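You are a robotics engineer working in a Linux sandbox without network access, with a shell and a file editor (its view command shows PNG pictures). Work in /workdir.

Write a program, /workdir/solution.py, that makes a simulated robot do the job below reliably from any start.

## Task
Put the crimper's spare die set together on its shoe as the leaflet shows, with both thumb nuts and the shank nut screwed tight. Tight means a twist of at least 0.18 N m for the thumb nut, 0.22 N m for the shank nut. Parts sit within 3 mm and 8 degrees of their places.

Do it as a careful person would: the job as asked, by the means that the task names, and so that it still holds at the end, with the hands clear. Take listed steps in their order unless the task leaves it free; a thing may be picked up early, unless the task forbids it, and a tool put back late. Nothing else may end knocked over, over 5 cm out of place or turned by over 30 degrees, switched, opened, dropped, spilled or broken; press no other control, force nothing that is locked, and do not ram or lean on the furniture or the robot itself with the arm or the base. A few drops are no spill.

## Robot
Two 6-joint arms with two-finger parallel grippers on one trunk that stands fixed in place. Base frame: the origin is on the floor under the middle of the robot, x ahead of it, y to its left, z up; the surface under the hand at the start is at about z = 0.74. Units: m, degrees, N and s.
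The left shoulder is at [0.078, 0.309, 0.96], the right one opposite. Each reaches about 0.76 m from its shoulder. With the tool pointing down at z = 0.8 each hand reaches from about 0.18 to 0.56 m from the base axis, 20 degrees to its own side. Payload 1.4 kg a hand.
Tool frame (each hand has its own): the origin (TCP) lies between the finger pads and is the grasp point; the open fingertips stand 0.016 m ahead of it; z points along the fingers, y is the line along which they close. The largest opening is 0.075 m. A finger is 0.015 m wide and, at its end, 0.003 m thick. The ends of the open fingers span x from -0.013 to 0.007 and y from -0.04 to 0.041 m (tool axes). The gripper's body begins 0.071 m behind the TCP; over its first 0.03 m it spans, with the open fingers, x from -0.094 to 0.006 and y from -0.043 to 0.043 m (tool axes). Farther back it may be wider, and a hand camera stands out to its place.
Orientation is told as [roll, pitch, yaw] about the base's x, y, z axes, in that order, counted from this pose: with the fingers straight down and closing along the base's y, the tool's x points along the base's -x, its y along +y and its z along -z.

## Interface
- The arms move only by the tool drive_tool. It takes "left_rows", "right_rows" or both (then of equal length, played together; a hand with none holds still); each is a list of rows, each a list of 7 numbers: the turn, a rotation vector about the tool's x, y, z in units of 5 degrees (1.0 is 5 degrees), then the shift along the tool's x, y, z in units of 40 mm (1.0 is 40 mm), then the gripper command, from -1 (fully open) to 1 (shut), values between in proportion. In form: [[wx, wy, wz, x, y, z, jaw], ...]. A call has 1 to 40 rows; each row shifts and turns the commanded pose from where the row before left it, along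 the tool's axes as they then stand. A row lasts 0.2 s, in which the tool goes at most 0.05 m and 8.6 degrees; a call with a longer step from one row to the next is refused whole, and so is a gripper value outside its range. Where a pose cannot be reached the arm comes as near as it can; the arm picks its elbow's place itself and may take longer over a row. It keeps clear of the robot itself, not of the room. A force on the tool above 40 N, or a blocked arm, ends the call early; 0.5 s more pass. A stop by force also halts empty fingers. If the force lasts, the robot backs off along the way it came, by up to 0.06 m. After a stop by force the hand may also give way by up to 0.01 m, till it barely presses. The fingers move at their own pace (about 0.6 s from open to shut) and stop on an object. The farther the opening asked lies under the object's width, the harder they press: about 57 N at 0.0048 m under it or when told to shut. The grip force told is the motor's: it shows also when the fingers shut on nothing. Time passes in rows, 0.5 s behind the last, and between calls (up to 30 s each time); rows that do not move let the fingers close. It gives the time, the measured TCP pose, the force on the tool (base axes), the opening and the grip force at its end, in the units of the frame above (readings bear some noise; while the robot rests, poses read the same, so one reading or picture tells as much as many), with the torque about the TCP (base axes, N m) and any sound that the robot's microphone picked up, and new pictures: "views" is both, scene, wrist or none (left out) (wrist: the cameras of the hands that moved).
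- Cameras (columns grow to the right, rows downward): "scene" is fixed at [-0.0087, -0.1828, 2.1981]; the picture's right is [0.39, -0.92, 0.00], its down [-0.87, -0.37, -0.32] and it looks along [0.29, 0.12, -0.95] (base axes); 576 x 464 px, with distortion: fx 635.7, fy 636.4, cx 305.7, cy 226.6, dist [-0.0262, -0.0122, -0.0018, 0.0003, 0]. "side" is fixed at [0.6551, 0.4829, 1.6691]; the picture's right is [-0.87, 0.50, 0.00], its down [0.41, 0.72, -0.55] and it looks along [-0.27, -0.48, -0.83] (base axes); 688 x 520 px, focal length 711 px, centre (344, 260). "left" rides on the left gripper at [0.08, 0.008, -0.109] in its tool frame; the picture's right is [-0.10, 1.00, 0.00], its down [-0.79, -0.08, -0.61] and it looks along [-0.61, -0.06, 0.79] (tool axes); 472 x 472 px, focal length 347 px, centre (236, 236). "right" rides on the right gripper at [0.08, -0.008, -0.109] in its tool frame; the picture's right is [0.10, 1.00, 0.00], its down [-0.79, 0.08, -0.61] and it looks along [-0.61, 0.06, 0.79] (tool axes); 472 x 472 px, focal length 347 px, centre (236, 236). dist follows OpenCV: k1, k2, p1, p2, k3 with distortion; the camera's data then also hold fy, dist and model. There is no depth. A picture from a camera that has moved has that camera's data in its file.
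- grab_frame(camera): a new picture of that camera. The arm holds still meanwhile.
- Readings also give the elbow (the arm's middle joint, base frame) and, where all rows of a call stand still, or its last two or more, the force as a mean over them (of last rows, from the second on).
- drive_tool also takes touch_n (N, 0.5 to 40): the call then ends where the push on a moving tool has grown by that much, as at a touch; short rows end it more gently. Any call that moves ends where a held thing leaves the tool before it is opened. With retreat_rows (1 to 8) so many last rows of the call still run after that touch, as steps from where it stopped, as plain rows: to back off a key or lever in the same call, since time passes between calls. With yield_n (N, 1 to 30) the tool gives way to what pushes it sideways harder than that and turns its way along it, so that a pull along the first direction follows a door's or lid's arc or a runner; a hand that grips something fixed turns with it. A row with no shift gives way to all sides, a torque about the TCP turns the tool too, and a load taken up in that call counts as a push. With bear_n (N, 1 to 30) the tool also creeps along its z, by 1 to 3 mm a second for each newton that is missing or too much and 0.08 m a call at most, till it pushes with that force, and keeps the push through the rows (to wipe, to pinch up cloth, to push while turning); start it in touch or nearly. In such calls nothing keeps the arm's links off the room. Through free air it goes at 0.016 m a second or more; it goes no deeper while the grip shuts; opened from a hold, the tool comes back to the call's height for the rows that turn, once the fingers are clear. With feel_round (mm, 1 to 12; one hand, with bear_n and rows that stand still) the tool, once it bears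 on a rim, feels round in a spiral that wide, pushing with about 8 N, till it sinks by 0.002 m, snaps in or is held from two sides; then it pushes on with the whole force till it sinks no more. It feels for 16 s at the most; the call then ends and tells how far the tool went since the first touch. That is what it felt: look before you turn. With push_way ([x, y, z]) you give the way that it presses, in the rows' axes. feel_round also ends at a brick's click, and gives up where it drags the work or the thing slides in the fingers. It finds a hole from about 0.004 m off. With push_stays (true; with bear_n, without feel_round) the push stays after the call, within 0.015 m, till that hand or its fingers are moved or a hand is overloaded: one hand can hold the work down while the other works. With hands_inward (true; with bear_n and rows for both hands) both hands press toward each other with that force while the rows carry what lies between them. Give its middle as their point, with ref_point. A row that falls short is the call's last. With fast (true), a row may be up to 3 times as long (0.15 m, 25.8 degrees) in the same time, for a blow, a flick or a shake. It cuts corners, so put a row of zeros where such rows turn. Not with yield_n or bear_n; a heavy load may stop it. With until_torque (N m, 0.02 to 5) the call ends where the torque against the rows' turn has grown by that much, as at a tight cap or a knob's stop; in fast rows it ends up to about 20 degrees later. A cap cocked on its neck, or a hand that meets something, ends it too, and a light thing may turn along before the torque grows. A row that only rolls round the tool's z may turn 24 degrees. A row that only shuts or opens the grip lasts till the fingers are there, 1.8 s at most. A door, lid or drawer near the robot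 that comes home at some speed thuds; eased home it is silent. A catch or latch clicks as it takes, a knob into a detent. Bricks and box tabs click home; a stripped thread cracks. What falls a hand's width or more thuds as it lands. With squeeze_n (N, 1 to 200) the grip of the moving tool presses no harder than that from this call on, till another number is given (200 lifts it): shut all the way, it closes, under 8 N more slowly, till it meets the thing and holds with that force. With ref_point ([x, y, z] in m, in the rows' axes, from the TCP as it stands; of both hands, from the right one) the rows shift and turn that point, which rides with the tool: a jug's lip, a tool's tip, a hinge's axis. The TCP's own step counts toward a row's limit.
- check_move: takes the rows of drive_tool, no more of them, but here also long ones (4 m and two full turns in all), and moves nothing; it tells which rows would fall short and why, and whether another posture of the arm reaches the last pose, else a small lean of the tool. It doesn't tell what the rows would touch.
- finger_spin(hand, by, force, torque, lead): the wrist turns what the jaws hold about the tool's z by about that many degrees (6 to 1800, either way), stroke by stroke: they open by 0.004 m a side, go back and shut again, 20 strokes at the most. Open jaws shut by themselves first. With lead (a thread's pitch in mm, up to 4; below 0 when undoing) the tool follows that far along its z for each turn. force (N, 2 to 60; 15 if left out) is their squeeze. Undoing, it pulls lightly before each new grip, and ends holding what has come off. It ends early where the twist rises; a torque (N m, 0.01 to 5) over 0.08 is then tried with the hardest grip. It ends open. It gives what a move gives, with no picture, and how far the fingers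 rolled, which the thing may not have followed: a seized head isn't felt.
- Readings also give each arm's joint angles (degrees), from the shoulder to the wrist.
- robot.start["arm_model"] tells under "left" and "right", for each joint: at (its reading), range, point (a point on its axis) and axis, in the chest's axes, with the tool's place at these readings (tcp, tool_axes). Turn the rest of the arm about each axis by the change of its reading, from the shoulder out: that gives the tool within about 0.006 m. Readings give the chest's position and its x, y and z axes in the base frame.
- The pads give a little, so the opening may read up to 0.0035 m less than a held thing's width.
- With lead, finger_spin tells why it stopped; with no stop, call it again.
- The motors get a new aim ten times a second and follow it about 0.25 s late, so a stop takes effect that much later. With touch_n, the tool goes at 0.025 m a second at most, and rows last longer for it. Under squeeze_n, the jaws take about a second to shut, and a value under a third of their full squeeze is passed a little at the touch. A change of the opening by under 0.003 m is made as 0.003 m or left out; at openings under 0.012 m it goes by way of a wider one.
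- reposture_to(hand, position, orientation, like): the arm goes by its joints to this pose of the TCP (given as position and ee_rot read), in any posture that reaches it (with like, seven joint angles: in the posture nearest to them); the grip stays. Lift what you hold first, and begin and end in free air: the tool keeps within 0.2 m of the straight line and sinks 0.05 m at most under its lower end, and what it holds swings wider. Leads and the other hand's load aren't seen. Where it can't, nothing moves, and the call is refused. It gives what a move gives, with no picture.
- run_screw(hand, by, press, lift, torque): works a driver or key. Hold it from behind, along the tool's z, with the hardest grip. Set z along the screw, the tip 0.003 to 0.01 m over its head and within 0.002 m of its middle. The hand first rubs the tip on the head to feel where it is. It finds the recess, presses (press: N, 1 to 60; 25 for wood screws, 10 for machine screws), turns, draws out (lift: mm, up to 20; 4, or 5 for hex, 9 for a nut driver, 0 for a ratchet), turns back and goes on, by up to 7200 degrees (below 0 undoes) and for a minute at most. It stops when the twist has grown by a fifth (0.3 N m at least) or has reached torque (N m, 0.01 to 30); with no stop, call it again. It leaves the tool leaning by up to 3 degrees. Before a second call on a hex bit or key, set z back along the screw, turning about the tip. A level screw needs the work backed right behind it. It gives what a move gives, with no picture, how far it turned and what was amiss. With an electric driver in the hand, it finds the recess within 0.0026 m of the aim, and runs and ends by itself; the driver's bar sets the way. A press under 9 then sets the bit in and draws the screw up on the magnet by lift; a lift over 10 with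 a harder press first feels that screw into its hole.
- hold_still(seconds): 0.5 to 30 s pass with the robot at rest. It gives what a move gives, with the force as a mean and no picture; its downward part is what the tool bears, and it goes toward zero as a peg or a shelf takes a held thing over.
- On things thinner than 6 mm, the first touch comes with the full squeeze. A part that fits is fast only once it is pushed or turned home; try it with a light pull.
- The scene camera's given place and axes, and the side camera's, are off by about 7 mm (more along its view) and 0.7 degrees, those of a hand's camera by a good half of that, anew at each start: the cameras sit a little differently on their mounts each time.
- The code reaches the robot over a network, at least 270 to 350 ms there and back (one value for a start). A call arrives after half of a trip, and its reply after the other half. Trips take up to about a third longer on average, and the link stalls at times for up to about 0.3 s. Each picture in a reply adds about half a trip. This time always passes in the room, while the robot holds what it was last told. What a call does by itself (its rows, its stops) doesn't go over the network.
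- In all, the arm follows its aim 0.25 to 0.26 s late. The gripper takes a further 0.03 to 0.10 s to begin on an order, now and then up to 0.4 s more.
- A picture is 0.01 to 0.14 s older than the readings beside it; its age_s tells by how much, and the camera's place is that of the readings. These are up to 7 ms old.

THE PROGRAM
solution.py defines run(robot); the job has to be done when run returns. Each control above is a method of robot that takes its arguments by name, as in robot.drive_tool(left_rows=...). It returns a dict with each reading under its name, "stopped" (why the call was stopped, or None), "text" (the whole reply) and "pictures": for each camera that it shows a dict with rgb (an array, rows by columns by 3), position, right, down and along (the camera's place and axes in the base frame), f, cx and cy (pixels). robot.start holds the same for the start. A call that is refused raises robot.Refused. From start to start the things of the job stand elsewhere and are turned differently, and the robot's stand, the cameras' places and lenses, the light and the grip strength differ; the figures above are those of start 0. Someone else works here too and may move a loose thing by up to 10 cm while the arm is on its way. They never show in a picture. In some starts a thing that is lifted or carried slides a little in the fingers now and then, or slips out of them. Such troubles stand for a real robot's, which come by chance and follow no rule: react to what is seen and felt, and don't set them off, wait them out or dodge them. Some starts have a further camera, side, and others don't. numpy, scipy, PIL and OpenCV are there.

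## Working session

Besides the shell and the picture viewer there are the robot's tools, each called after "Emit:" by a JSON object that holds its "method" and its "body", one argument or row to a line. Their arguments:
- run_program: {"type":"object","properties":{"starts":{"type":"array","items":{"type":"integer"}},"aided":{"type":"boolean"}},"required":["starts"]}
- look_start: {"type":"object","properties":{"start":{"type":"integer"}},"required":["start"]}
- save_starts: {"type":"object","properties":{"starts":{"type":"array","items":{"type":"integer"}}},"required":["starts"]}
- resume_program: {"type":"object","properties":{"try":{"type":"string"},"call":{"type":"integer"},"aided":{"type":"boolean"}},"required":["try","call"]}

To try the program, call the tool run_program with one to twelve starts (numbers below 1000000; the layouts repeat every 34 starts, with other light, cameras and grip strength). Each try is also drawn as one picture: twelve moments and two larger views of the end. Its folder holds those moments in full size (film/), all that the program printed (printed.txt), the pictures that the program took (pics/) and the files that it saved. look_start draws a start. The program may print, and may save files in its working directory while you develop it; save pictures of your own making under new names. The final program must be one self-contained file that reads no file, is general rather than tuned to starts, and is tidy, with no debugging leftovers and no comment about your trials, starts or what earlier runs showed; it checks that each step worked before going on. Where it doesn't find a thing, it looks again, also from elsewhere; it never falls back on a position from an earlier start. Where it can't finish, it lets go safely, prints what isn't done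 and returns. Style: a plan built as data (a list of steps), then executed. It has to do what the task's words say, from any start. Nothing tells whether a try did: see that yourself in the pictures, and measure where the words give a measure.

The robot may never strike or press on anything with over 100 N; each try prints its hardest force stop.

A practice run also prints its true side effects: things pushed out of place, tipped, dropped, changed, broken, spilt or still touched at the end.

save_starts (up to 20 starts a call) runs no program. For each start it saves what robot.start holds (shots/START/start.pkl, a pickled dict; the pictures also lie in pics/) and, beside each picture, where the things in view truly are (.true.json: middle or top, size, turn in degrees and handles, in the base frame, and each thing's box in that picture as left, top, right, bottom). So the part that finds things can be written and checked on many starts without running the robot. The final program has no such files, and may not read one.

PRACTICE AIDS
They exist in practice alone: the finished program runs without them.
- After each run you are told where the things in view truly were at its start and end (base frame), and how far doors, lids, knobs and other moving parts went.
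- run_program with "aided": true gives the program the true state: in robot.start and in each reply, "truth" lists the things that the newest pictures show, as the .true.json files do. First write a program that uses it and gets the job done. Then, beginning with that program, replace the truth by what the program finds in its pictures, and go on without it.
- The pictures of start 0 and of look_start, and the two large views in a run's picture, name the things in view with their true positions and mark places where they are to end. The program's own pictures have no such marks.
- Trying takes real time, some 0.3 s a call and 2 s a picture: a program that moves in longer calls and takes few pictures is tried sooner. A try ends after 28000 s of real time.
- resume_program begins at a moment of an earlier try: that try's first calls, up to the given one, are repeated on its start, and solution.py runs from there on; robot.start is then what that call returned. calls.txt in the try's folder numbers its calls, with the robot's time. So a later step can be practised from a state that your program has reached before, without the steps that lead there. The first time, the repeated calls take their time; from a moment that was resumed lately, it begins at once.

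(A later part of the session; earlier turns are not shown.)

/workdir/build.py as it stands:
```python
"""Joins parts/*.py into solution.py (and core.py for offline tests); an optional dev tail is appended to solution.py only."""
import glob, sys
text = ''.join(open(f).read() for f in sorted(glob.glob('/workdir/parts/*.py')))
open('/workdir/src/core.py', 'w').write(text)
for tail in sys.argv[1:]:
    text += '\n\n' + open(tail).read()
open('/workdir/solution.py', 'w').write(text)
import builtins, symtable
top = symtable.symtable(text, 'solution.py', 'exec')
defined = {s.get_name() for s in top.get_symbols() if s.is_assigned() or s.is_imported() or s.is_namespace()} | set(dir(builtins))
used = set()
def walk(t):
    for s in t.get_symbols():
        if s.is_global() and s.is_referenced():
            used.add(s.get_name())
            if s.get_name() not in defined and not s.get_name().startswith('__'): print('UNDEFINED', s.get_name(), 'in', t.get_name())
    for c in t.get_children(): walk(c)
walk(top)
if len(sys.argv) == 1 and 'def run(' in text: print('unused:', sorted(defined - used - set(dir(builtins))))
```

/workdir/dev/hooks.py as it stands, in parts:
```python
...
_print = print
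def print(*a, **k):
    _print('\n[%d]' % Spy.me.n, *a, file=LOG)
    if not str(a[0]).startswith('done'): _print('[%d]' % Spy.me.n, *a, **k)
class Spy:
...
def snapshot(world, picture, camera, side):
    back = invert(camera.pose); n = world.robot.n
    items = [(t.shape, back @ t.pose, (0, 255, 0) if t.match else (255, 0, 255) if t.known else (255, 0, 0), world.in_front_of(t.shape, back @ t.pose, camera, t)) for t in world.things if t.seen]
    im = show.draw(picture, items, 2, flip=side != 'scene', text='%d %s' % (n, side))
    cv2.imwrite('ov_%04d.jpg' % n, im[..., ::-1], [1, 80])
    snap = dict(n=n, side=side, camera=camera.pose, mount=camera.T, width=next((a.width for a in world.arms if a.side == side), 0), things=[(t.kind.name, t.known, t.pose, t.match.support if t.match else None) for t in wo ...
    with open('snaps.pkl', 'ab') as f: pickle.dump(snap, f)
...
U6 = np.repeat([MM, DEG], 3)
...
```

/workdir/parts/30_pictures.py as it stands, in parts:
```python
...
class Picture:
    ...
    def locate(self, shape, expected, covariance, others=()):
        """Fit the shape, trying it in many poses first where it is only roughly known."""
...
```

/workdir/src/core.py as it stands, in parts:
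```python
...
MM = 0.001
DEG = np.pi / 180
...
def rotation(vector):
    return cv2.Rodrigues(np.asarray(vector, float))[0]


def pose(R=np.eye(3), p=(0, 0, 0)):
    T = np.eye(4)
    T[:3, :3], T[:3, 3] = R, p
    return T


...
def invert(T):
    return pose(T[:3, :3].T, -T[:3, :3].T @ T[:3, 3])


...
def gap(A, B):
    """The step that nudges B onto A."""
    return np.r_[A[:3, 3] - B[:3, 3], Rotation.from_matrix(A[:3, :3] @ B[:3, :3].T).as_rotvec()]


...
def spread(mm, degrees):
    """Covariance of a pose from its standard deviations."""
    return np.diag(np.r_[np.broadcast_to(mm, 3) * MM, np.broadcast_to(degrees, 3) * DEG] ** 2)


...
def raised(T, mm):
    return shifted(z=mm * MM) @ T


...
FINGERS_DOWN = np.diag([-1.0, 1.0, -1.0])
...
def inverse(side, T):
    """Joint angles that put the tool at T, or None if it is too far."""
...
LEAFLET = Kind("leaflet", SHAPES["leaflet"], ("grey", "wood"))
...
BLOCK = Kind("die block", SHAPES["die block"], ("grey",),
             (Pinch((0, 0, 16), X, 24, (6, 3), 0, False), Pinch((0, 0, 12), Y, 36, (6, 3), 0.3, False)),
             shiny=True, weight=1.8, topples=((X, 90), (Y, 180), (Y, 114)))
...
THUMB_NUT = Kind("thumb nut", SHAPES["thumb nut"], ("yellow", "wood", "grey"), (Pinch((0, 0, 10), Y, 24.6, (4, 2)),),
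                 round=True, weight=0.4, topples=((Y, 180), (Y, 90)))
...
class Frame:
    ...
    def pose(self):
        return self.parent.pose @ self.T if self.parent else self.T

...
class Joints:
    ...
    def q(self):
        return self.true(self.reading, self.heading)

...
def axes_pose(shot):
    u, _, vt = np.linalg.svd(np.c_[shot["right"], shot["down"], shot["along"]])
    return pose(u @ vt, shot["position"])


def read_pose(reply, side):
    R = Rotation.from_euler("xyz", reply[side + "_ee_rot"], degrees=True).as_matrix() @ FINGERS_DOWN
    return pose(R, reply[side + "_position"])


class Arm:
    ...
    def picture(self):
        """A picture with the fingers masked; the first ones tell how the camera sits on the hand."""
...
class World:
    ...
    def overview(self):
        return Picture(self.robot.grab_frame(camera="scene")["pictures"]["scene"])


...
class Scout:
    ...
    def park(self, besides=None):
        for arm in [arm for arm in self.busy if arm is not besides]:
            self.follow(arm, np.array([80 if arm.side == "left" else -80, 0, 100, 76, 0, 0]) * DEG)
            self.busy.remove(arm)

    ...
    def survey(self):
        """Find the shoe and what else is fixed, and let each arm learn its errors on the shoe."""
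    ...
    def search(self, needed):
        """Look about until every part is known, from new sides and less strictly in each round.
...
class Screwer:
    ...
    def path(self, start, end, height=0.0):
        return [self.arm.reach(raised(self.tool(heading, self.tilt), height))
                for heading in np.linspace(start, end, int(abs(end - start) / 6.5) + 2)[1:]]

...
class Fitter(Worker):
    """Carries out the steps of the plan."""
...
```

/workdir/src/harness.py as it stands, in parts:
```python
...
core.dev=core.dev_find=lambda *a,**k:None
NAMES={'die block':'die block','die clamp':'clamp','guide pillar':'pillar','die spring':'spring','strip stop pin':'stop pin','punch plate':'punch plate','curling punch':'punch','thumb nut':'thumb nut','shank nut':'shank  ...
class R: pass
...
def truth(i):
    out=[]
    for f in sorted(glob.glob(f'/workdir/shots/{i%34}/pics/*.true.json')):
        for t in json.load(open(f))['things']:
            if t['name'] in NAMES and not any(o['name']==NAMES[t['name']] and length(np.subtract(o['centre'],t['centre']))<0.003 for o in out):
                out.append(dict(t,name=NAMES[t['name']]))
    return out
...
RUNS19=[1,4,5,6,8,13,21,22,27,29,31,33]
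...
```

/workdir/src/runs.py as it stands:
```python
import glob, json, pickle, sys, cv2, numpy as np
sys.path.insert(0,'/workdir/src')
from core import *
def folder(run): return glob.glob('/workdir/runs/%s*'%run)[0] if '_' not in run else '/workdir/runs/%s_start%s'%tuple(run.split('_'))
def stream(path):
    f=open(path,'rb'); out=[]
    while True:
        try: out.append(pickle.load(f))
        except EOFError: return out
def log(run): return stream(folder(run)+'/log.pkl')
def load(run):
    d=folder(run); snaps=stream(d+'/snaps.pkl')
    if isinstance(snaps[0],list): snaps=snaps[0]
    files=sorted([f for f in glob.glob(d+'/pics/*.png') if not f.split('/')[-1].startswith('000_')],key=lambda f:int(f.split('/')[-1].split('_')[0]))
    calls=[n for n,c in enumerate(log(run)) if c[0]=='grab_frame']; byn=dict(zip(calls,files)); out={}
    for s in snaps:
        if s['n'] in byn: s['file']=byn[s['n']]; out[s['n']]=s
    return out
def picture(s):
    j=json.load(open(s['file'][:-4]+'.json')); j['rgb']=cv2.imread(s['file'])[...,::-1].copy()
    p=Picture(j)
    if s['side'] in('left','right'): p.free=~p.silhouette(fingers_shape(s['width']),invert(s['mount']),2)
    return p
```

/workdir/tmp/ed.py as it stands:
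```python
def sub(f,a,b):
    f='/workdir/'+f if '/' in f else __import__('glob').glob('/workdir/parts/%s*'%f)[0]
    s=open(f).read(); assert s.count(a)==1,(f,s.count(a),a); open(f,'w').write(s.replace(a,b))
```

View /workdir/tmp/m.png

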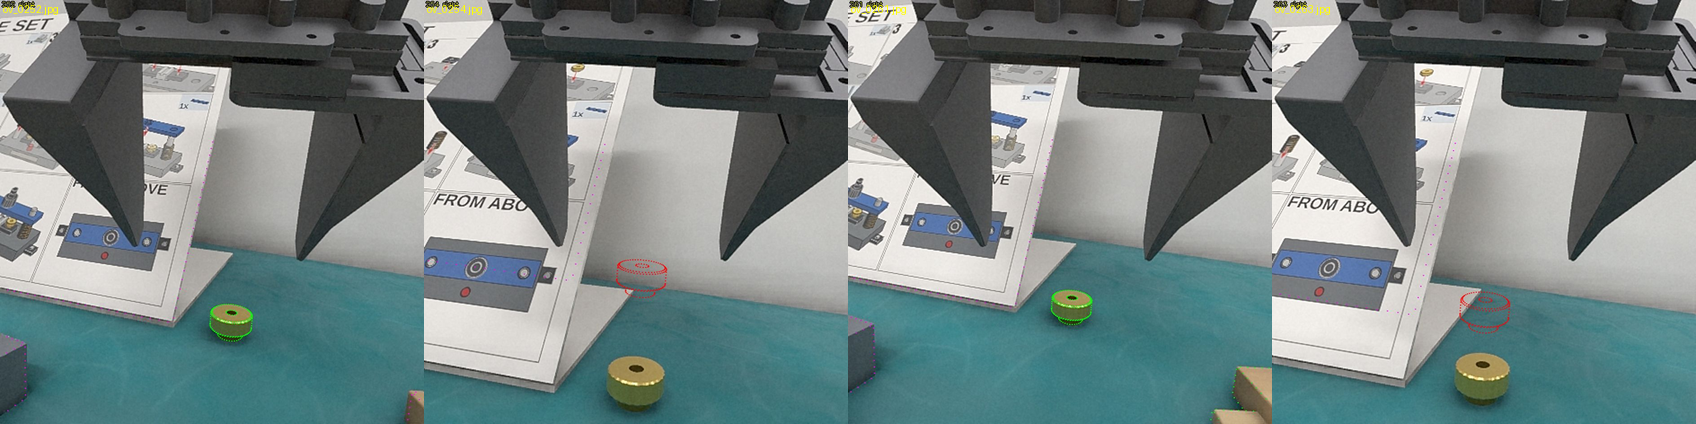

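```bash
cd /workdir && sed -n 1,218p parts/30_pictures.py | grep -n "def \|class " ; python - <<'E'
import sys; sys.path.insert(0,'src')
from harness import *
np.set_printoptions(linewidth=220, suppress=True, precision=2)
S=runs.load('024_5'); L=runs.log('024_5'); U6=np.repeat([MM,DEG],3)
for n in (252,254,261,263,270):
    s=S[n]; p=runs.picture(s); nut=[t[2] for t in s['things'] if t[0]=='thumb nut'][1]; leaf=s['things'][1][2]
    best=None
    for dz in range(0,60,5):
        cam=raised(s['camera'],dz); T=invert(cam)@nut
        m=p.locate(THUMB_NUT.shape,T,spread(4,2))
        if m.count>15 and (best is None or m.support>best[0]): best=(m.support,dz,gap(s['camera']@m.T,nut)/U6)
    print(n,'nut',best)
    best=None
    for dz in range(0,60,5):
        cam=raised(s['camera'],dz); T=invert(cam)@leaf
        m=p.locate(LEAFLET.shape,T,spread(4,1.5))
        if m.count>15 and (best is None or m.support>best[0]): best=(m.support,dz,gap(leaf@invert(m.T),s['camera'])/U6)
    print(n,'leaf',best)
E
```

```text
5:def halve(image):
11:class Match:
20:class Picture:
27:    def __init__(self, shot):
36:    def halved(self):
43:    def tint(self):
49:    def colours(self):
55:    def _distorted(self, flat):
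63:    def project(self, points):
67:    def ray(self, pixel):
71:    def shows(self, pixels, border=3):
77:    def silhouette(self, shape, T, grown=0):
89:    def _traced(self, outline, T):
98:    def visible(self, shape, T, others=()):
106:    def drawn(self, shape, T):
113:    def framed(self, shape, T):
118:    def _nearest_edges(self, pixels, normals, blur):
136:    def fit(self, shape, expected, covariance, others=(), start=None, blurs=(3, 2, 2, 1.2, 1, 1)):
164:    def edge_maps(self):
177:    def slide(self, shape, T, reach, others=(), reward=None):
204:    def locate(self, shape, expected, covariance, others=()):
252 nut (np.float64(0.7944717588023986), 5, array([ 0.86,  0.3 , -0.43,  0.09,  0.06,  0.  ]))
252 leaf (np.float64(0.8623414680609789), 0, array([-1.41, -1.4 , -5.65,  0.29, -1.4 ,  0.22]))
254 nut (np.float64(0.4024802154142746), 45, array([-10.65,  -6.07, -48.86,   0.68,  -0.34,  -0.01]))
254 leaf (np.float64(0.7930374466258744), 55, array([ 6.92, -4.77, 56.45, -0.45, -0.46,  1.1 ]))
261 nut (np.float64(0.7670961370962849), 0, array([-0.4 , -0.13,  0.15, -0.06,  0.21,  0.  ]))
261 leaf (np.float64(0.866590759197863), 0, array([-1.44, -1.55, -7.04,  0.32, -1.69,  0.35]))
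263 nut (np.float64(0.7425602416467957), 20, array([-16.25,  -6.19, -24.97,  -1.23,   3.91,   0.  ]))
263 leaf (np.float64(0.8818440473727538), 50, array([-10.17,  -7.58,  26.35,   1.27,  -4.07,   0.19]))
270 nut (np.float64(0.7835430643037681), 5, array([ 0.07,  0.01, -0.08, -0.16,  0.25, -0.  ]))
270 leaf (np.float64(0.8748520676924268), 5, array([-1.33, -0.33,  2.43,  0.16, -0.25, -0.05]))
```

```bash
cd /workdir && cat tmp/c1.py; ls runs | tail -30
```

```text
import sys; sys.path.insert(0,'/workdir/src')
from runs import *
np.set_printoptions(linewidth=200,suppress=True,precision=2)
L=log(sys.argv[1]); side=sys.argv[2]; a,b=int(sys.argv[3]),int(sys.argv[4])
C=read_pose(L[0][2],side)
for n,(name,kw,r) in enumerate(L):
    if name=='reposture_to' and kw['hand']==side:
        C=pose(Rotation.from_euler('xyz',kw['orientation'],degrees=True).as_matrix()@FINGERS_DOWN,kw['position']); print(n,'reposture')
    if name=='drive_tool' and side+'_rows' in kw:
        rows=np.array(kw[side+'_rows']); lim=99
        for row in rows:
            C=C@pose(rotation(row[:3]*5*DEG),row[3:6]*0.04)
            q=inverse(side,C)
            if q is not None: lim=min(lim,np.minimum(q-JOINT_LOW,JOINT_HIGH-q).min()/DEG)
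        R=read_pose(r,side)
        if r['stopped'] or any('out of reach' in k for k in r): C=R; print(n,'reset',r['stopped']); continue
        if a<=n<=b:
            q=inverse(side,C); qr=inverse(side,R)
            print(n,len(rows),'cmd-read mm',gap(C,R)[:3]/MM,'deg',(q-qr)/DEG,'q',np.round(qr/DEG),'lim %.1f'%lim, 'w %.1f'%(r[side+'_width']/MM))
011_start0
012_start0
013_start0
014_start0
015_start0
016_start0
017_start0
018_start0
018_start2
019_start1
019_start13
019_start21
019_start22
019_start27
019_start29
019_start31
019_start33
019_start4
019_start5
019_start6
019_start8
020_start0
020_start29
021_start29
022_start29
023_start29
024_start0
024_start13
024_start5
024_start8
```

```bash
cd /workdir && cat > tmp/c2.py <<'E'
import sys; sys.path.insert(0,'/workdir/src')
from runs import *
np.set_printoptions(linewidth=200,suppress=True,precision=1)
out=[]
for run in ['024_0','024_13','024_5','024_8']+['019_%d'%i for i in (1,4,5,6,8,13,21,22,27,29,31,33)]:
    L=log(run); C={s:read_pose(L[0][2],s) for s in ('left','right')}
    for n,(name,kw,r) in enumerate(L):
        if name=='reposture_to':
            C[kw['hand']]=pose(Rotation.from_euler('xyz',kw['orientation'],degrees=True).as_matrix()@FINGERS_DOWN,kw['position'])
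        if name=='drive_tool':
            side='left' if 'left_rows' in kw else 'right'
            for row in np.array(kw[side+'_rows']): C[side]=C[side]@pose(rotation(np.round(row[:3]*5,2)*DEG),np.round(row[3:6]*40,1)*MM)
            if r['stopped'] or any('out of reach' in k for k in r):
                for s in C: C[s]=read_pose(r,s)
                continue
            R=read_pose(r,side); q=inverse(side,C[side]); qr=inverse(side,R)
            if q is not None and qr is not None and q[2]<48*DEG: out.append((q[2]/DEG,run,n,side,(q-qr)/DEG,gap(C[side],R)[:3]/MM,qr/DEG))
for o in sorted(out,key=lambda o:o[0])[:45]: print('%.1f'%o[0],*o[1:])
E
python tmp/c2.py
```

```text
17.6 024_5 262 right [ 0.2  2.9 -5.7  1.3 -0.6  0.5] [5.7 3.4 2.7] [19.1 82.3 23.3 28.2 -4.7  1. ]
17.8 024_5 255 right [ 0.   0.7 -1.8  0.9 -0.   0. ] [0.9 0.6 2.5] [19.2 85.9 19.6 29.7 -5.1  1.2]
17.8 024_5 256 right [ 0.   0.5 -1.4  0.7 -0.   0. ] [0.8 0.6 2.4] [19.2 86.1 19.2 30.  -5.1  1.2]
18.1 024_5 265 right [ 0.   0.8 -3.2  1.2  0.2  0.1] [3.9 2.3 9.5] [19.1 82.3 21.4 32.  -4.9  1. ]
19.0 024_5 271 right [ 0.2  2.4 -5.1  3.  -0.4  0.5] [-0.3  2.1  0.1] [19.1 82.1 24.1 26.  -5.   1.1]
19.1 024_5 274 right [-0.   0.8 -2.6  1.8  0.  -0. ] [ 0.5 -0.1  4.7] [19.2 82.  21.8 29.  -5.   1.1]
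19.6 024_13 27 right [-0.1  2.  -2.4  1.7 -0.2 -0.3] [-0.4 -3.  -7.4] [49.4 67.  22.  70.6  1.1  2.4]
19.7 024_5 386 right [ 0.   1.3 -3.5  2.5  0.2  0.4] [-1.4  0.3  4.2] [43.8 73.4 23.2 81.  -1.  -1.3]
20.5 024_5 253 right [ 0.  -2.9  3.  -2.6 -0.3  0.5] [ 7.1  2.5 19.2] [19.3 86.7 17.5 30.8 -5.2  1.2]
21.3 019_4 35 right [ 0.2  0.6 -0.   0.4 -0.4  0.2] [-2.5  0.9 -5.4] [ 4.9 67.7 21.3 76.4  3.1 -2.4]
21.7 024_5 173 left [-0.   2.6 -4.5  2.  -0.  -0.1] [ 1.7 -1.  -3. ] [-13.1  72.2  26.2  69.2 -38.8  73.1]
23.1 024_5 264 right [-0.   1.7 -4.4  1.8  0.1  0. ] [4.6 1.6 6.2] [19.1 80.7 27.5 26.5 -4.8  1. ]
23.9 024_5 273 right [ 0.   0.8 -2.1  1.6 -0.1  0. ] [-0.3  0.   1.5] [19.1 81.4 26.  24.4 -4.9  1.1]
24.6 024_5 417 right [-0.  -0.2  0.3  0.4  0.1  0.4] [-1.8 -1.1  0.7] [43.9 72.8 24.3 80.3 -1.  -1.4]
24.7 024_5 175 left [-0.2 -0.7 -0.2  0.3  0.3 -0.2] [-0.3 -0.8  7.3] [-22.7  64.5  24.9  72.6   0.1  -2.2]
24.7 024_5 176 left [-0.1 -0.6 -0.9  0.3  0.2 -0.3] [ 1.7 -1.5  9.8] [-22.7  64.4  25.6  72.6   0.2  -2.1]
24.8 019_33 50 left [-0.3  1.7 -2.3  1.5 -0.2  0.2] [-1.  -2.8 -4.3] [-8.9 58.6 27.1 78.3  0.7  1. ]
25.3 019_4 37 right [-0.2 -1.6  1.7 -0.9 -0.1  0.3] [ 0.3 -1.8  6.7] [-4.6 67.2 23.6 75.3  2.9 -1.5]
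25.4 024_5 164 left [-0.1  1.5 -2.   1.6 -0.2  0.1] [-3.2 -0.9 -5.6] [-13.1  72.2  27.4  65.2 -38.8  73.3]
25.8 019_33 37 right [ 0.1  1.7 -2.7  1.6 -0.   0.3] [-0.9  0.9 -2.5] [41.6 64.7 28.4 81.6 -0.8  0.2]
25.9 024_0 17 right [ 0.2 -0.8  2.4 -1.1 -0.3  0.3] [-1.5  1.6 -4.4] [-24.5  64.   23.5  69.3   0.9  -1.8]
26.3 019_4 69 right [ 0.1  1.2 -1.2  0.1 -0.2  0.2] [ 2.   0.6 -4.8] [ 0.5 64.6 27.6 73.4  2.8 -1.3]
26.3 019_21 13 right [ 0.4  0.3  0.7 -0.1 -0.7  0.6] [-1.8 -0.7 -4.8] [ 66.2  64.5  25.6  84.7 -34.7  76.5]
27.0 024_13 1418 right [-0.1  0.8 -1.2  6.5  0.1 -0. ] [-20.  -14.1  -4.4] [ 33.7  60.4  28.3  78.8  11.3 -70.5]
27.8 019_27 53 right [ 0.3  1.  -1.1  0.9 -0.2  0.2] [-1.1  1.8 -3.6] [-3.5 58.3 28.9 79.2  0.9 -1.1]
28.1 019_4 92 left [ 0.1  1.3 -1.7  0.8  0.1  0.2] [ 1.1  1.1 -3.5] [-9.8 57.7 29.8 78.  -0.4  3.1]
28.4 019_29 36 left [-0.2  0.5  0.2 -0.6  0.4 -0.1] [ 1.6 -0.4 -4.9] [-2.3 58.5 28.2 80.5  0.5 -3.3]
28.9 024_5 51 left [ 0.3  0.2  0.8  3.8  0.4 -0.4] [-17.3   7.5  -8.1] [-11.2  60.   28.1  76.4  24.2 -72.4]
29.0 024_5 165 left [-0.1 -1.5 -0.2 -0.5 -0.  -0.2] [ 5.5 -2.  15.5] [-13.4  72.2  29.2  66.  -38.7  73.3]
29.4 024_5 156 left [ 0.2  2.  -3.3  1.8 -0.9  0.3] [ 0.7 -0.4 -2.8] [-13.4  70.7  32.7  62.7 -38.6  73.2]
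29.4 019_5 8 left [ 0.2  1.3 -1.3  2.9 -0.3  0.5] [-8.1  3.1 -6.9] [-12.2  57.7  30.6  77.5 -23.9  69.4]
29.4 024_0 167 left [-0.1  1.5 -1.8  1.2  0.5 -0.3] [-0.1  1.8 -4.2] [-55.2  68.5  31.2  78.1  -4.7  24.5]
29.4 024_0 168 left [ 0.   1.2 -1.1  0.7  0.1 -0.3] [-0.2  1.4 -4.8] [-55.3  68.8  30.6  78.6  -4.3  24.5]
29.8 019_6 40 right [-0.2  1.5 -2.1  1.5  0.1 -0.2] [-0.9 -1.6 -4. ] [-3.2 57.2 31.9 77.7 -0.3  0. ]
29.9 024_5 8 left [ 0.2  0.9 -0.4  2.5 -0.5  0.5] [-9.1  2.8 -7.4] [-12.3  57.8  30.3  77.4 -23.7  69.4]
30.0 024_5 321 right [ 0.1 -0.9  0.8 -0.5  0.1  0.4] [-0.4  1.9  4.3] [44.1 69.3 29.2 68.5 -1.1 -1.3]
30.0 019_1 22 left [-0.1  1.4 -0.8 -0.2  0.2 -0.2] [ 1.3 -1.4 -8. ] [-25.8  62.1  30.7  83.8   1.8  -3.5]
30.1 019_4 109 right [ 0.5  1.6 -2.   0.9 -0.3  0.5] [-0.2  3.3 -4.9] [17.5 61.9 32.1 82.2  3.1 -1.6]
30.5 024_5 154 left [ 0.2  0.7 -3.4  1.4 -0.1  0.4] [6.5 0.7 9.5] [-14.   69.3  33.9  63.8 -38.3  72.6]
30.6 024_5 157 left [ 0.2  0.4 -1.3  0.3 -0.1  0.2] [3.6 1.1 2.9] [-13.2  71.   31.9  63.4 -38.4  73.7]
30.6 024_5 167 left [-0.  -1.3 -0.  -0.3  0.  -0.1] [ 3.8 -1.  12.9] [-13.4  71.4  30.6  63.5 -38.4  73.3]
30.9 024_5 159 left [ 0.2  1.5 -1.2  0.7  0.4  0.1] [-0.9  3.1 -8.6] [-13.2  72.1  32.1  62.7 -38.3  73.7]
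31.2 024_0 8 left [ 0.2  1.3 -1.   0.4 -0.3  0.4] [ 1.   0.6 -6.1] [-40.8  61.1  32.2  82.1 -16.   61.1]
31.3 024_5 163 left [-0.   0.2 -0.1  0.  -0.   0.1] [-0.2 -0.2 -1.1] [-13.2  72.4  31.4  61.7 -38.7  73.3]
31.5 024_13 1075 right [ 0.1  0.9 -0.4  0.5 -0.4 -0.3] [-1.7 -1.2 -6.7] [20.5 66.  32.  62.5  1.4  2.8]
```

```bash
cd /workdir && cat > tmp/c3.py <<'E'
import sys; sys.path.insert(0,'/workdir/src')
from runs import *
np.set_printoptions(linewidth=200,suppress=True,precision=1)
out=[];U6=np.repeat([MM,DEG],3)
for run in ['024_0','024_13','024_5','024_8','020_0','020_29']+['019_%d'%i for i in (1,4,5,6,8,13,21,22,27,29,31,33)]:
    L=log(run); S=load(run)
    for n,s in S.items():
        if s['side']=='scene': continue
        m=n
        while s['side']+'_position' not in L[m][2]: m-=1
        q=inverse(s['side'],read_pose(L[m][2],s['side']))
        j=json.load(open(s['file'][:-4]+'.json'))
        if q is not None and q[2]<33*DEG: out.append((q[2]/DEG,run,n,s['side'],q/DEG,gap(s['camera'],axes_pose(j))/U6,[(t[0][:5],round(float(t[3]),2)) for t in s['things'] if t[3]]))
for o in sorted(out,key=lambda o:o[0])[:45]: print('%.1f'%o[0],*o[1:])
E
python tmp/c3.py
```

```text
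17.5 024_5 254 right [19.3 86.7 17.5 30.8 -5.2  1.2] [ 2.3 16.4 10.   3.2 -2.4  0.5] []
21.3 019_4 36 right [ 4.9 67.7 21.3 76.4  3.1 -2.4] [ 1.   7.9 -1.7 -2.9 -1.3 -2.6] [('shoe', 0.76), ('punch', 0.77)]
22.0 024_13 28 right [49.4 67.  22.  70.6  1.1  2.4] [-3.4 -6.8  0.7 -4.1  0.6  1.6] []
23.2 024_5 387 right [43.8 73.4 23.2 81.  -1.  -1.3] [-9.7 14.   0.6  2.1 -0.3 -0.9] [('shoe', 0.72), ('sprin', 0.6)]
23.3 024_5 263 right [19.1 82.3 23.3 28.2 -4.7  1. ] [-6.7 11.8  1.2  2.3  0.6  0.5] []
23.5 024_0 18 right [-24.5  64.   23.5  69.3   0.9  -1.8] [ 2.9  1.4 -0.2 -0.9 -2.  -3.1] []
23.6 019_4 38 right [-4.6 67.2 23.6 75.3  2.9 -1.5] [ 2.3  9.  -2.7 -3.  -0.7 -2.3] [('board', 0.98), ('carto', 0.9)]
24.1 024_5 272 right [19.1 82.1 24.1 26.  -5.   1.1] [-1.6 15.   4.9  2.8 -1.4  0.6] [('thumb', 0.73)]
24.3 020_0 18 right [-24.5  62.9  24.3  69.4   0.7  -1.8] [ 4.   2.1 -0.3 -0.9 -2.2 -3.1] []
24.3 024_5 418 right [43.9 72.8 24.3 80.3 -1.  -1.4] [-9.7 14.3  0.1  2.1 -0.4 -0.9] [('shoe', 0.7), ('sprin', 0.53)]
25.6 024_5 177 left [-22.7  64.4  25.6  72.6   0.2  -2.1] [-3.2 21.8  0.3  1.7  4.7  1.1] [('shoe', 0.57), ('board', 0.8), ('die b', 0.79), ('clamp', 0.74)]
25.6 019_21 14 right [ 66.2  64.5  25.6  84.7 -34.7  76.5] [3.5 3.1 1.  2.1 0.  0.4] [('shoe', 0.75), ('board', 0.71), ('rest', 0.74)]
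26.2 024_5 174 left [-13.1  72.2  26.2  69.2 -38.8  73.1] [ 1.8 17.5  4.8  0.2  2.1  0.8] [('sprin', 0.91), ('clamp', 0.52)]
27.1 019_33 51 left [-8.9 58.6 27.1 78.3  0.7  1. ] [-0.6 -1.2 -3.8 -1.2  0.3  1.9] [('shoe', 0.86), ('holde', 0.77)]
27.6 019_4 70 right [ 0.5 64.6 27.6 73.4  2.8 -1.3] [ 1.1  7.1 -1.7 -2.9 -1.1 -2.8] [('carto', 0.76)]
28.1 024_5 52 left [-11.2  60.   28.1  76.4  24.2 -72.4] [-8.1 13.8 -6.9  0.8  4.   0.8] [('holde', 0.77), ('pilla', 0.62), ('pilla', 0.72), ('stop ', 0.6)]
28.2 019_29 37 left [-2.3 58.5 28.2 80.5  0.5 -3.3] [ 3.9  1.7 -4.  -0.1 -1.6 -2.7] []
28.4 019_33 38 right [41.6 64.7 28.4 81.6 -0.8  0.2] [ 0.6 -3.6  3.   0.6  0.8 -1.4] [('shoe', 0.78), ('holde', 0.95)]
28.8 020_29 31 left [-1.8 57.7 28.8 79.7  0.8 -2.7] [ 4.1 -0.9 -2.3 -0.2 -2.1 -2.9] [('stop ', 0.72)]
28.9 019_27 54 right [-3.5 58.3 28.9 79.2  0.9 -1.1] [ 7.6  9.7 -3.1 -0.9 -1.6 -1.4] [('carto', 0.85), ('punch', 0.77)]
29.2 024_5 166 left [-13.4  72.2  29.2  66.  -38.7  73.3] [-7.9 20.6 -8.3  0.8  5.3  0.9] [('shoe', 0.53), ('board', 0.77), ('rest', 0.69), ('sprin', 0.92), ('clamp', 0.84), ('clamp', 0.73), ('thumb', 0.58)]
29.2 024_5 322 right [44.1 69.3 29.2 68.5 -1.1 -1.3] [-9.3 14.   0.1  2.3 -0.3 -0.6] [('shoe', 0.72), ('holde', 0.88), ('sprin', 0.65), ('clamp', 0.71), ('clamp', 0.91), ('punch', 0.66)]
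29.8 019_4 93 left [-9.8 57.7 29.8 78.  -0.4  3.1] [ 1.2 -9.2 -0.8 -0.2 -0.7  3.6] [('shoe', 0.85), ('holde', 0.86)]
30.3 024_5 9 left [-12.3  57.8  30.3  77.4 -23.7  69.4] [-4.8  6.6 -5.4  0.9  3.7 -1.1] [('shoe', 0.76)]
30.6 024_0 169 left [-55.3  68.8  30.6  78.6  -4.3  24.5] [10.  -9.  -5.4 -0.8 -3.4 -3. ] [('shoe', 0.76), ('board', 0.86), ('die b', 0.83), ('clamp', 0.75), ('clamp', 0.82), ('thumb', 0.6)]
30.6 019_5 9 left [-12.2  57.7  30.6  77.5 -23.9  69.4] [-5.3  5.8 -5.   0.9  3.8 -1. ] [('shoe', 0.75)]
30.7 019_1 23 left [-25.8  62.1  30.7  83.8   1.8  -3.5] [ 8.2  9.7 -5.4 -1.8 -1.  -1.4] [('shoe', 0.87), ('board', 0.89), ('rest', 0.7)]
31.0 020_0 182 left [-55.2  69.   31.   78.6  -4.2  24.5] [ 9.8 -8.5 -5.2 -0.7 -3.2 -3. ] [('shoe', 0.77), ('board', 0.85), ('die b', 0.87), ('clamp', 0.8), ('clamp', 0.75), ('thumb', 0.62)]
31.4 024_13 1077 right [20.6 66.3 31.4 62.8  1.1  2.7] [-6.6 -5.6  1.3 -3.7  3.3  1.2] [('shoe', 0.72), ('sprin', 0.84), ('die b', 0.84), ('clamp', 0.63)]
31.7 020_0 9 left [-40.8  61.8  31.7  82.4 -15.9  60.9] [ -1.8 -27.4   0.6  -0.   -3.9  -4.1] [('shoe', 0.81), ('board', 0.89)]
31.9 019_6 41 right [-3.2 57.2 31.9 77.7 -0.3  0. ] [ 5.6  6.7  0.6  0.2 -2.2  0.4] [('board', 0.97), ('carto', 0.73)]
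31.9 024_5 158 left [-13.2  71.   31.9  63.4 -38.4  73.7] [-6.5 21.2 -6.2  1.   4.8  0.9] [('shoe', 0.61), ('board', 0.73), ('rest', 0.66), ('sprin', 0.77), ('clamp', 0.83), ('clamp', 0.74), ('thumb', 0.54)]
32.1 019_4 110 right [17.5 61.9 32.1 82.2  3.1 -1.6] [-0.6  6.9 -3.  -3.2 -2.2 -1.9] [('shoe', 0.66), ('board', 0.97), ('punch', 0.8)]
32.2 024_0 9 left [-40.8  61.1  32.2  82.1 -16.   61.1] [ -1.9 -27.    0.6   0.   -3.9  -3.9] [('shoe', 0.8), ('board', 0.89)]
32.3 024_5 169 left [-13.3  71.2  32.3  62.6 -38.2  73.5] [-6.1 20.2 -7.4  0.9  4.8  0.9] [('shoe', 0.69), ('board', 0.76), ('rest', 0.69), ('sprin', 0.84), ('clamp', 0.74), ('clamp', 0.71), ('thumb', 0.55)]
```

```bash
cd /workdir && cat parts/65_finder.py | sed -n 1,187p; python - <<'E'
import sys; sys.path.insert(0,'src')
from harness import *
np.set_printoptions(linewidth=220, suppress=True, precision=3)
for i in RUNS19:
    S=runs.load('019_%d'%i); s=S[max(S)]; sh,lf=s['things'][0][2],s['things'][1][2]
    print(i,(invert(sh)@lf)[:3,3],np.degrees(np.arctan2((invert(sh)@lf)[1,0],(invert(sh)@lf)[0,0])).round(1),[ (t['centre'],t['yaw']) for t in truth(i) if t['name']=='leaflet'])
E
```

```text
# ------------------------------------------------------------------ finding things

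@dataclass
class Find:
    """A thing fitted to a patch: score tells how much it explains, trust how well."""
    score: float
    trust: float
    kind: Kind
    T: np.ndarray
    covariance: np.ndarray
    match: Match
    more: dict = None


class Finder:
    """Tries the things that are not yet known on what is unexplained in one picture.

    A thorough finder also thinks of parts that have fallen over or onto the shoe.
    """

    BENCH = np.array([(0.15, -0.8), (1.0, 0.8)])

    def __init__(self, world, picture, camera, thorough=False):
        self.world, self.picture, self.camera, self.thorough = world, picture, camera, thorough
        self.mat = np.zeros(picture.free.shape, np.uint8)
        points = cv2.findNonZero(cv2.erode(picture.colours["mat"].astype(np.uint8), np.ones((9, 9))))
        if points is not None:
            cv2.fillConvexPoly(self.mat, cv2.convexHull(points), 1)

    @cached_property
    def taken(self):
        """The pixels along the shoe's edges, which are no sign of a part."""
        return self.picture.drawn(SHOE.shape, invert(self.camera.pose) @ self.world.shoe.pose)

    def coloured(self, kind):
        return np.any([self.picture.colours[name] for name in kind.colours], axis=0)

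    def unexplained(self):
        """The pixels that are neither the mat nor a known thing; a large thing explains only its own colour."""
        picture, back = self.picture, invert(self.camera.pose)
        odd = picture.free & ~picture.colours["mat"]
        for thing in self.world.things:
            shown = odd & picture.silhouette(thing.shape, back @ thing.pose, 3) if thing.known else np.False_
            if shown.any() and thing.kind in (HOLDER, BOARD, REST):
                shown &= np.linalg.norm(picture.tint - np.median(picture.tint[shown], axis=0), axis=2) < 0.17
            elif shown.any() and thing.kind in (SHOE, PLATE):
                shown &= self.coloured(thing.kind)
                if thing.kind is SHOE and self.thorough:
                    shown &= ~self.blots(back @ thing.pose)
            odd &= ~shown
        return odd

    def blots(self, T):
        """The pixels on the shoe's top that are much darker or brighter than the rest of it."""
        top, light = self.picture.silhouette(SHOE_FACE, T) & self.picture.free, self.picture.image[..., 1] + 6
        return top & (abs(np.log(light / np.median(light[top]))) > 0.22) if top.any() else top

    def point(self, pixel, z):
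        """Where the sight line through a pixel comes down to height z."""
        eye, way = self.camera.pose[:3, 3], self.camera.pose[:3, :3] @ self.picture.ray(pixel)
        return eye + way * (z - eye[2]) / min(way[2], -0.05)

    def scale(self, pixel):
        """What a pixel spans on the table."""
        return length(self.point(pixel, TABLE + 0.01) - self.camera.pose[:3, 3]) / self.picture.focal[0]

    def patches(self, odd):
        """The middles of the unexplained patches on the bench, as (pixel, radius in m), the largest first."""
        depth = cv2.distanceTransform(cv2.morphologyEx(odd * self.mat, cv2.MORPH_CLOSE, np.ones((3, 3))), cv2.DIST_L2, 5)
        patches = []
        while depth.max() >= 1.9:
            radius, pixel = cv2.minMaxLoc(depth)[1::2]
            point, scale = self.point(pixel, TABLE + 0.01), self.scale(pixel)
            if (self.BENCH[0] < point[:2]).all() and (point[:2] < self.BENCH[1]).all() and radius * scale > 3 * MM:
                patches.append((np.array(pixel), radius * scale))
            cv2.circle(depth, pixel, int(1.6 * radius + 0.008 / scale), 0, -1)
        return patches

    def guesses(self, kind, pixel, terrain):
        """Poses in which a thing of this kind could rest so that it shows at pixel, and whether that is usual."""
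        for number, rest in enumerate(kind.rests[:None if self.thorough else kind.usual]):
            middle, upright = apply(rest, kind.middle)[2], abs(rest[2, 2]) > 0.95
            near = np.linspace(self.point(pixel, TABLE + middle), self.point(pixel, TABLE + middle + 0.03), 6)
            levels = [TABLE, *terrain.height(near, 8).tolist()] if kind.pinches else [TABLE]
            if kind is PLATE or kind is PILLAR and upright:
                levels = [TABLE + 6 * MM]
            if kind in (SHOE, LEAFLET):
                yaws = range(-120, -60, 5)
            else:
                yaws = range(0, 180 if not kind.round else 1 if upright else 360, 10)
            for level, yaw in itertools.product({round(level / 0.004): level for level in levels}.values(), yaws):
                yield shifted(*self.point(pixel, level + middle)[:2], level) @ turned(Z, yaw) @ rest, number < kind.usual

    def doubt(self, kind, T, terrain):
        """How far from T a thing may really be: on uneven ground it may lean."""
        if not kind.pinches:
            return spread((10, 10, 0.05), (0.02, 0.02, 4))
        if kind is PLATE:
            return recast(spread((8, 8, 6), (10, 5, 5)), T[:3, :3])
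        corners = apply(T, kind.shape.corners)
        ground = terrain.height(np.vstack([corners, corners.mean(axis=0)]), 3)
        if kind is not PILLAR and max(abs(ground - corners[:, 2].min())) > 2 * MM:
            return spread((8, 8, 7), (12, 12, 6))
        lean = 0.4 if abs(T[2, 2]) > 0.99 else 4
        return spread((8, 8, 5 if kind is PILLAR else 1), (lean, lean, 6))

    def possible(self, kind, T, terrain):
        """Whether a thing at T would neither hover nor stick in something else."""
        points = apply(T, kind.shape.points)
        lowest = (points[:, 2].min() - TABLE) / MM
        if kind is PILLAR and abs(T[2, 2]) > 0.99:
            return -6 < lowest < 28
        hovering = (points[:, 2] - terrain.height(points, 3)).min() > (22 if kind is PLATE else 5) * MM
        sticking = any(thing.shape.contains(apply(invert(thing.pose), points), 7 * MM).any()
                       for thing in self.world.things if thing.known and kind.pinches)
        return lowest > -6 and not hovering and not sticking

    def judged(self, kind, T, usual, rough, odd, terrain):
        """A thing fitted near T and judged by its edges and by the patch it covers; None if it will not do."""
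        picture, back, large = self.picture, invert(self.camera.pose), kind.large
        covariance = recast(self.doubt(kind, T, terrain), lever=-T[:3, :3] @ kind.middle)
        prior = (kind.shape, back @ T, recast(covariance, back[:3, :3]), self.world.in_front_of(kind.shape, back @ T, self.camera))
        match = picture.fit(*prior, rough.locate(*prior).T)
        if (match.count < 40 or picture.framed(kind.shape, match.T) < (0.5 if large else 0.85)
                or not self.possible(kind, self.camera.pose @ match.T, terrain)):
            return None
        pixel = length(apply(match.T, kind.middle)) / picture.focal[0] / MM
        inside = picture.silhouette(kind.shape, match.T) & picture.free
        around = picture.silhouette(kind.shape, match.T, int(7 / pixel) + 2) & ~picture.silhouette(kind.shape, match.T, 2)
        covered = (odd & self.coloured(kind))[inside].mean()
        bare = picture.colours["mat"][inside].mean() * (0.2 if kind.shiny else 1)
        borrowed = 0 if large else self.taken[picture.drawn(kind.shape, match.T)].mean()
        trust = (match.support - (0.1 if large else 0.4) * odd[around].mean() - 0.5 * max(0, bare - 0.2)
                 - max(0, 0.3 - covered) - 0.6 * max(0, borrowed - 0.1) - (0 if usual else 0.04))
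        score = (trust - 0.42) * match.count * min(kind.shape.spacing, 4) + (covered - bare) * inside.sum() * pixel ** 2 / 15
        return Find(score, trust, kind, T, covariance, match, dict(trust=trust, usual=usual, covered=covered, bare=bare, spill=odd[around].mean(), pixel=pixel, framed=picture.framed(kind.shape, match.T), light=borrowed, area=inside.sum()))

    def tried(self, kind, pixel, odd, terrain):
        """The best fits of one kind of thing near a pixel, begun in a picture so small that few guesses will do."""
        rough, size, back = self.picture, kind.radius / self.scale(pixel), invert(self.camera.pose)
        reward = (odd & self.coloured(kind)) - (0.2 if kind.shiny else 1.0) * self.picture.colours["mat"]
        while size > 34:
            rough, size, reward = rough.halved, size / 2, halve(reward)
        reward = (reward * 3 / size ** 2).astype(np.float32)
        slid = sorted((rough.slide(kind.shape, back @ T, int(0.8 * size) + 3, (), reward) + (T, usual)
                       for T, usual in self.guesses(kind, pixel, terrain)), key=lambda entry: -entry[0])
        for rank, (agreement, moved, guess, usual) in enumerate(slid[:2] + [entry for entry in slid[2:] if entry[3]][:1]):
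            place = apply(guess, kind.middle)
            T = shifted(*(self.point(self.picture.project(apply(moved, kind.middle)), place[2]) - place)) @ guess
            find = self.judged(kind, T, usual, rough, odd, terrain)
            if find: find.more.update(agreement=agreement, rank=rank, top=slid[0][0])
            yield find

    def best(self, kinds, pixel, radius, odd, terrain):
        """The thing that best explains a patch."""
        disc = odd & (np.linalg.norm(np.indices(odd.shape).T - pixel[::-1], axis=2).T < radius / self.scale(pixel) + 3)
        finds = [find for kind in dict.fromkeys(kinds)
                 if self.coloured(kind)[disc].mean() > 0.3 and (0.1 if kind.large else 0.06) < radius / kind.radius < 1.1
                 and (kind.large or self.scale(pixel) < 1.1 * MM)
                 for find in self.tried(kind, pixel, odd, terrain) if find]
        return max(finds, key=lambda find: find.score, default=None)

    def discover(self, kinds, trust):
        """Note the missing things of these kinds that fit with at least this trust."""
        if not self.world.missing(kinds):
            return
        odd, terrain = self.unexplained(), self.world.terrain(known_only=True)
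        for pixel, radius in self.patches(odd):
            missing = self.world.missing(kinds)
            find = missing and odd[pixel[1], pixel[0]] and self.best(kinds, pixel, radius, odd, terrain)
            thing = find and next((thing for thing in missing if thing.kind is find.kind), None)
            if find: dev_find(self, find, thing, trust)
            if thing and find.trust > trust:
                self.world.put(thing, find.T, find.covariance)
                self.world.filter.update(thing, self.camera, find.match)
                thing.match = find.match
                odd, terrain = self.unexplained(), self.world.terrain(known_only=True)

    def discover_large(self):
        for kinds, trust in (((HOLDER, BOARD, CARTON), 0.7), ((HOLDER, BOARD, CARTON), 0.55), ((PLATE,), 0.6), ((REST,), 0.57)):
            self.discover([thing.kind for thing in self.world.missing(kinds)], trust)

    def leads(self):
        """The places of the small patches that are left unexplained."""
        return [self.point(pixel, TABLE + 0.015) for pixel, radius in self.patches(self.unexplained()) if radius < 0.08]
1 [-0.024  0.15   0.   ] 2.1 [([0.672, 0.098, 0.873], -88.0)]
4 [-0.013  0.14   0.   ] 1.3 []
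5 [-0.086  0.103  0.   ] 6.9 []
6 [-0.007  0.153  0.   ] -2.9 []
8 [-0.001  0.158  0.   ] -0.8 []
13 [-0.007  0.165  0.   ] -1.1 []
21 [-0.001  0.155  0.   ] 0.1 []
22 [0.064 0.154 0.   ] 2.5 []
27 [0.    0.155 0.   ] 0.1 []
29 [ 0.004  0.155 -0.   ] 0.9 []
31 [ 0.029  0.151 -0.   ] 2.0 []
33 [ 0.017  0.156 -0.   ] 3.4 []
```

```bash
cd /workdir && cat dev/survey.py; python - <<'E'
import sys; sys.path.insert(0,'tmp')
from ed import sub
sub('10','JOINT_LOW = np.array([-100, -40, 15, -88, -88, -118]) * DEG','JOINT_LOW = np.array([-100, -40, 26, -88, -88, -118]) * DEG')
sub('70','slack / (12, 12, 45, 10, 12, 15)','slack / (12, 12, 34, 10, 12, 15)')
E
python build.py dev/hooks.py dev/survey.py
```

```text
def run(robot):
    robot = Spy(robot); f = Fitter(robot); w = f.world
    f.survey()
    f.park(); leads = Finder(w, w.overview(), w.scene).leads(); snapshot(w, Picture(robot.start['pictures']['scene']), w.scene, 'scene'); done = []
    for place in leads:
        if any(length(place - o) < 0.04 for o in done): continue
        done.append(place)
        try: f.view(place)
        except Trouble as e: print(place, e)
    _print(len(done), 'views', [t.kind.name for t in w.things[:7] if not t.known])
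```

```bash
cd /workdir && cat > dev/survey.py <<'E'
def run(robot):
    robot = Spy(robot); f = Fitter(robot); w = f.world
    try:
        f.survey(); f.search(BLOCK); f.park()
    except Trouble as e: print('TROUBLE', e)
    snapshot(w, w.overview(), w.scene, 'scene')
    _print('calls', robot.n, 't', robot.t, 'missing', [t.kind.name for t in w.things if not t.known])
E
python build.py dev/hooks.py dev/survey.py
```

```text
(no output)
```

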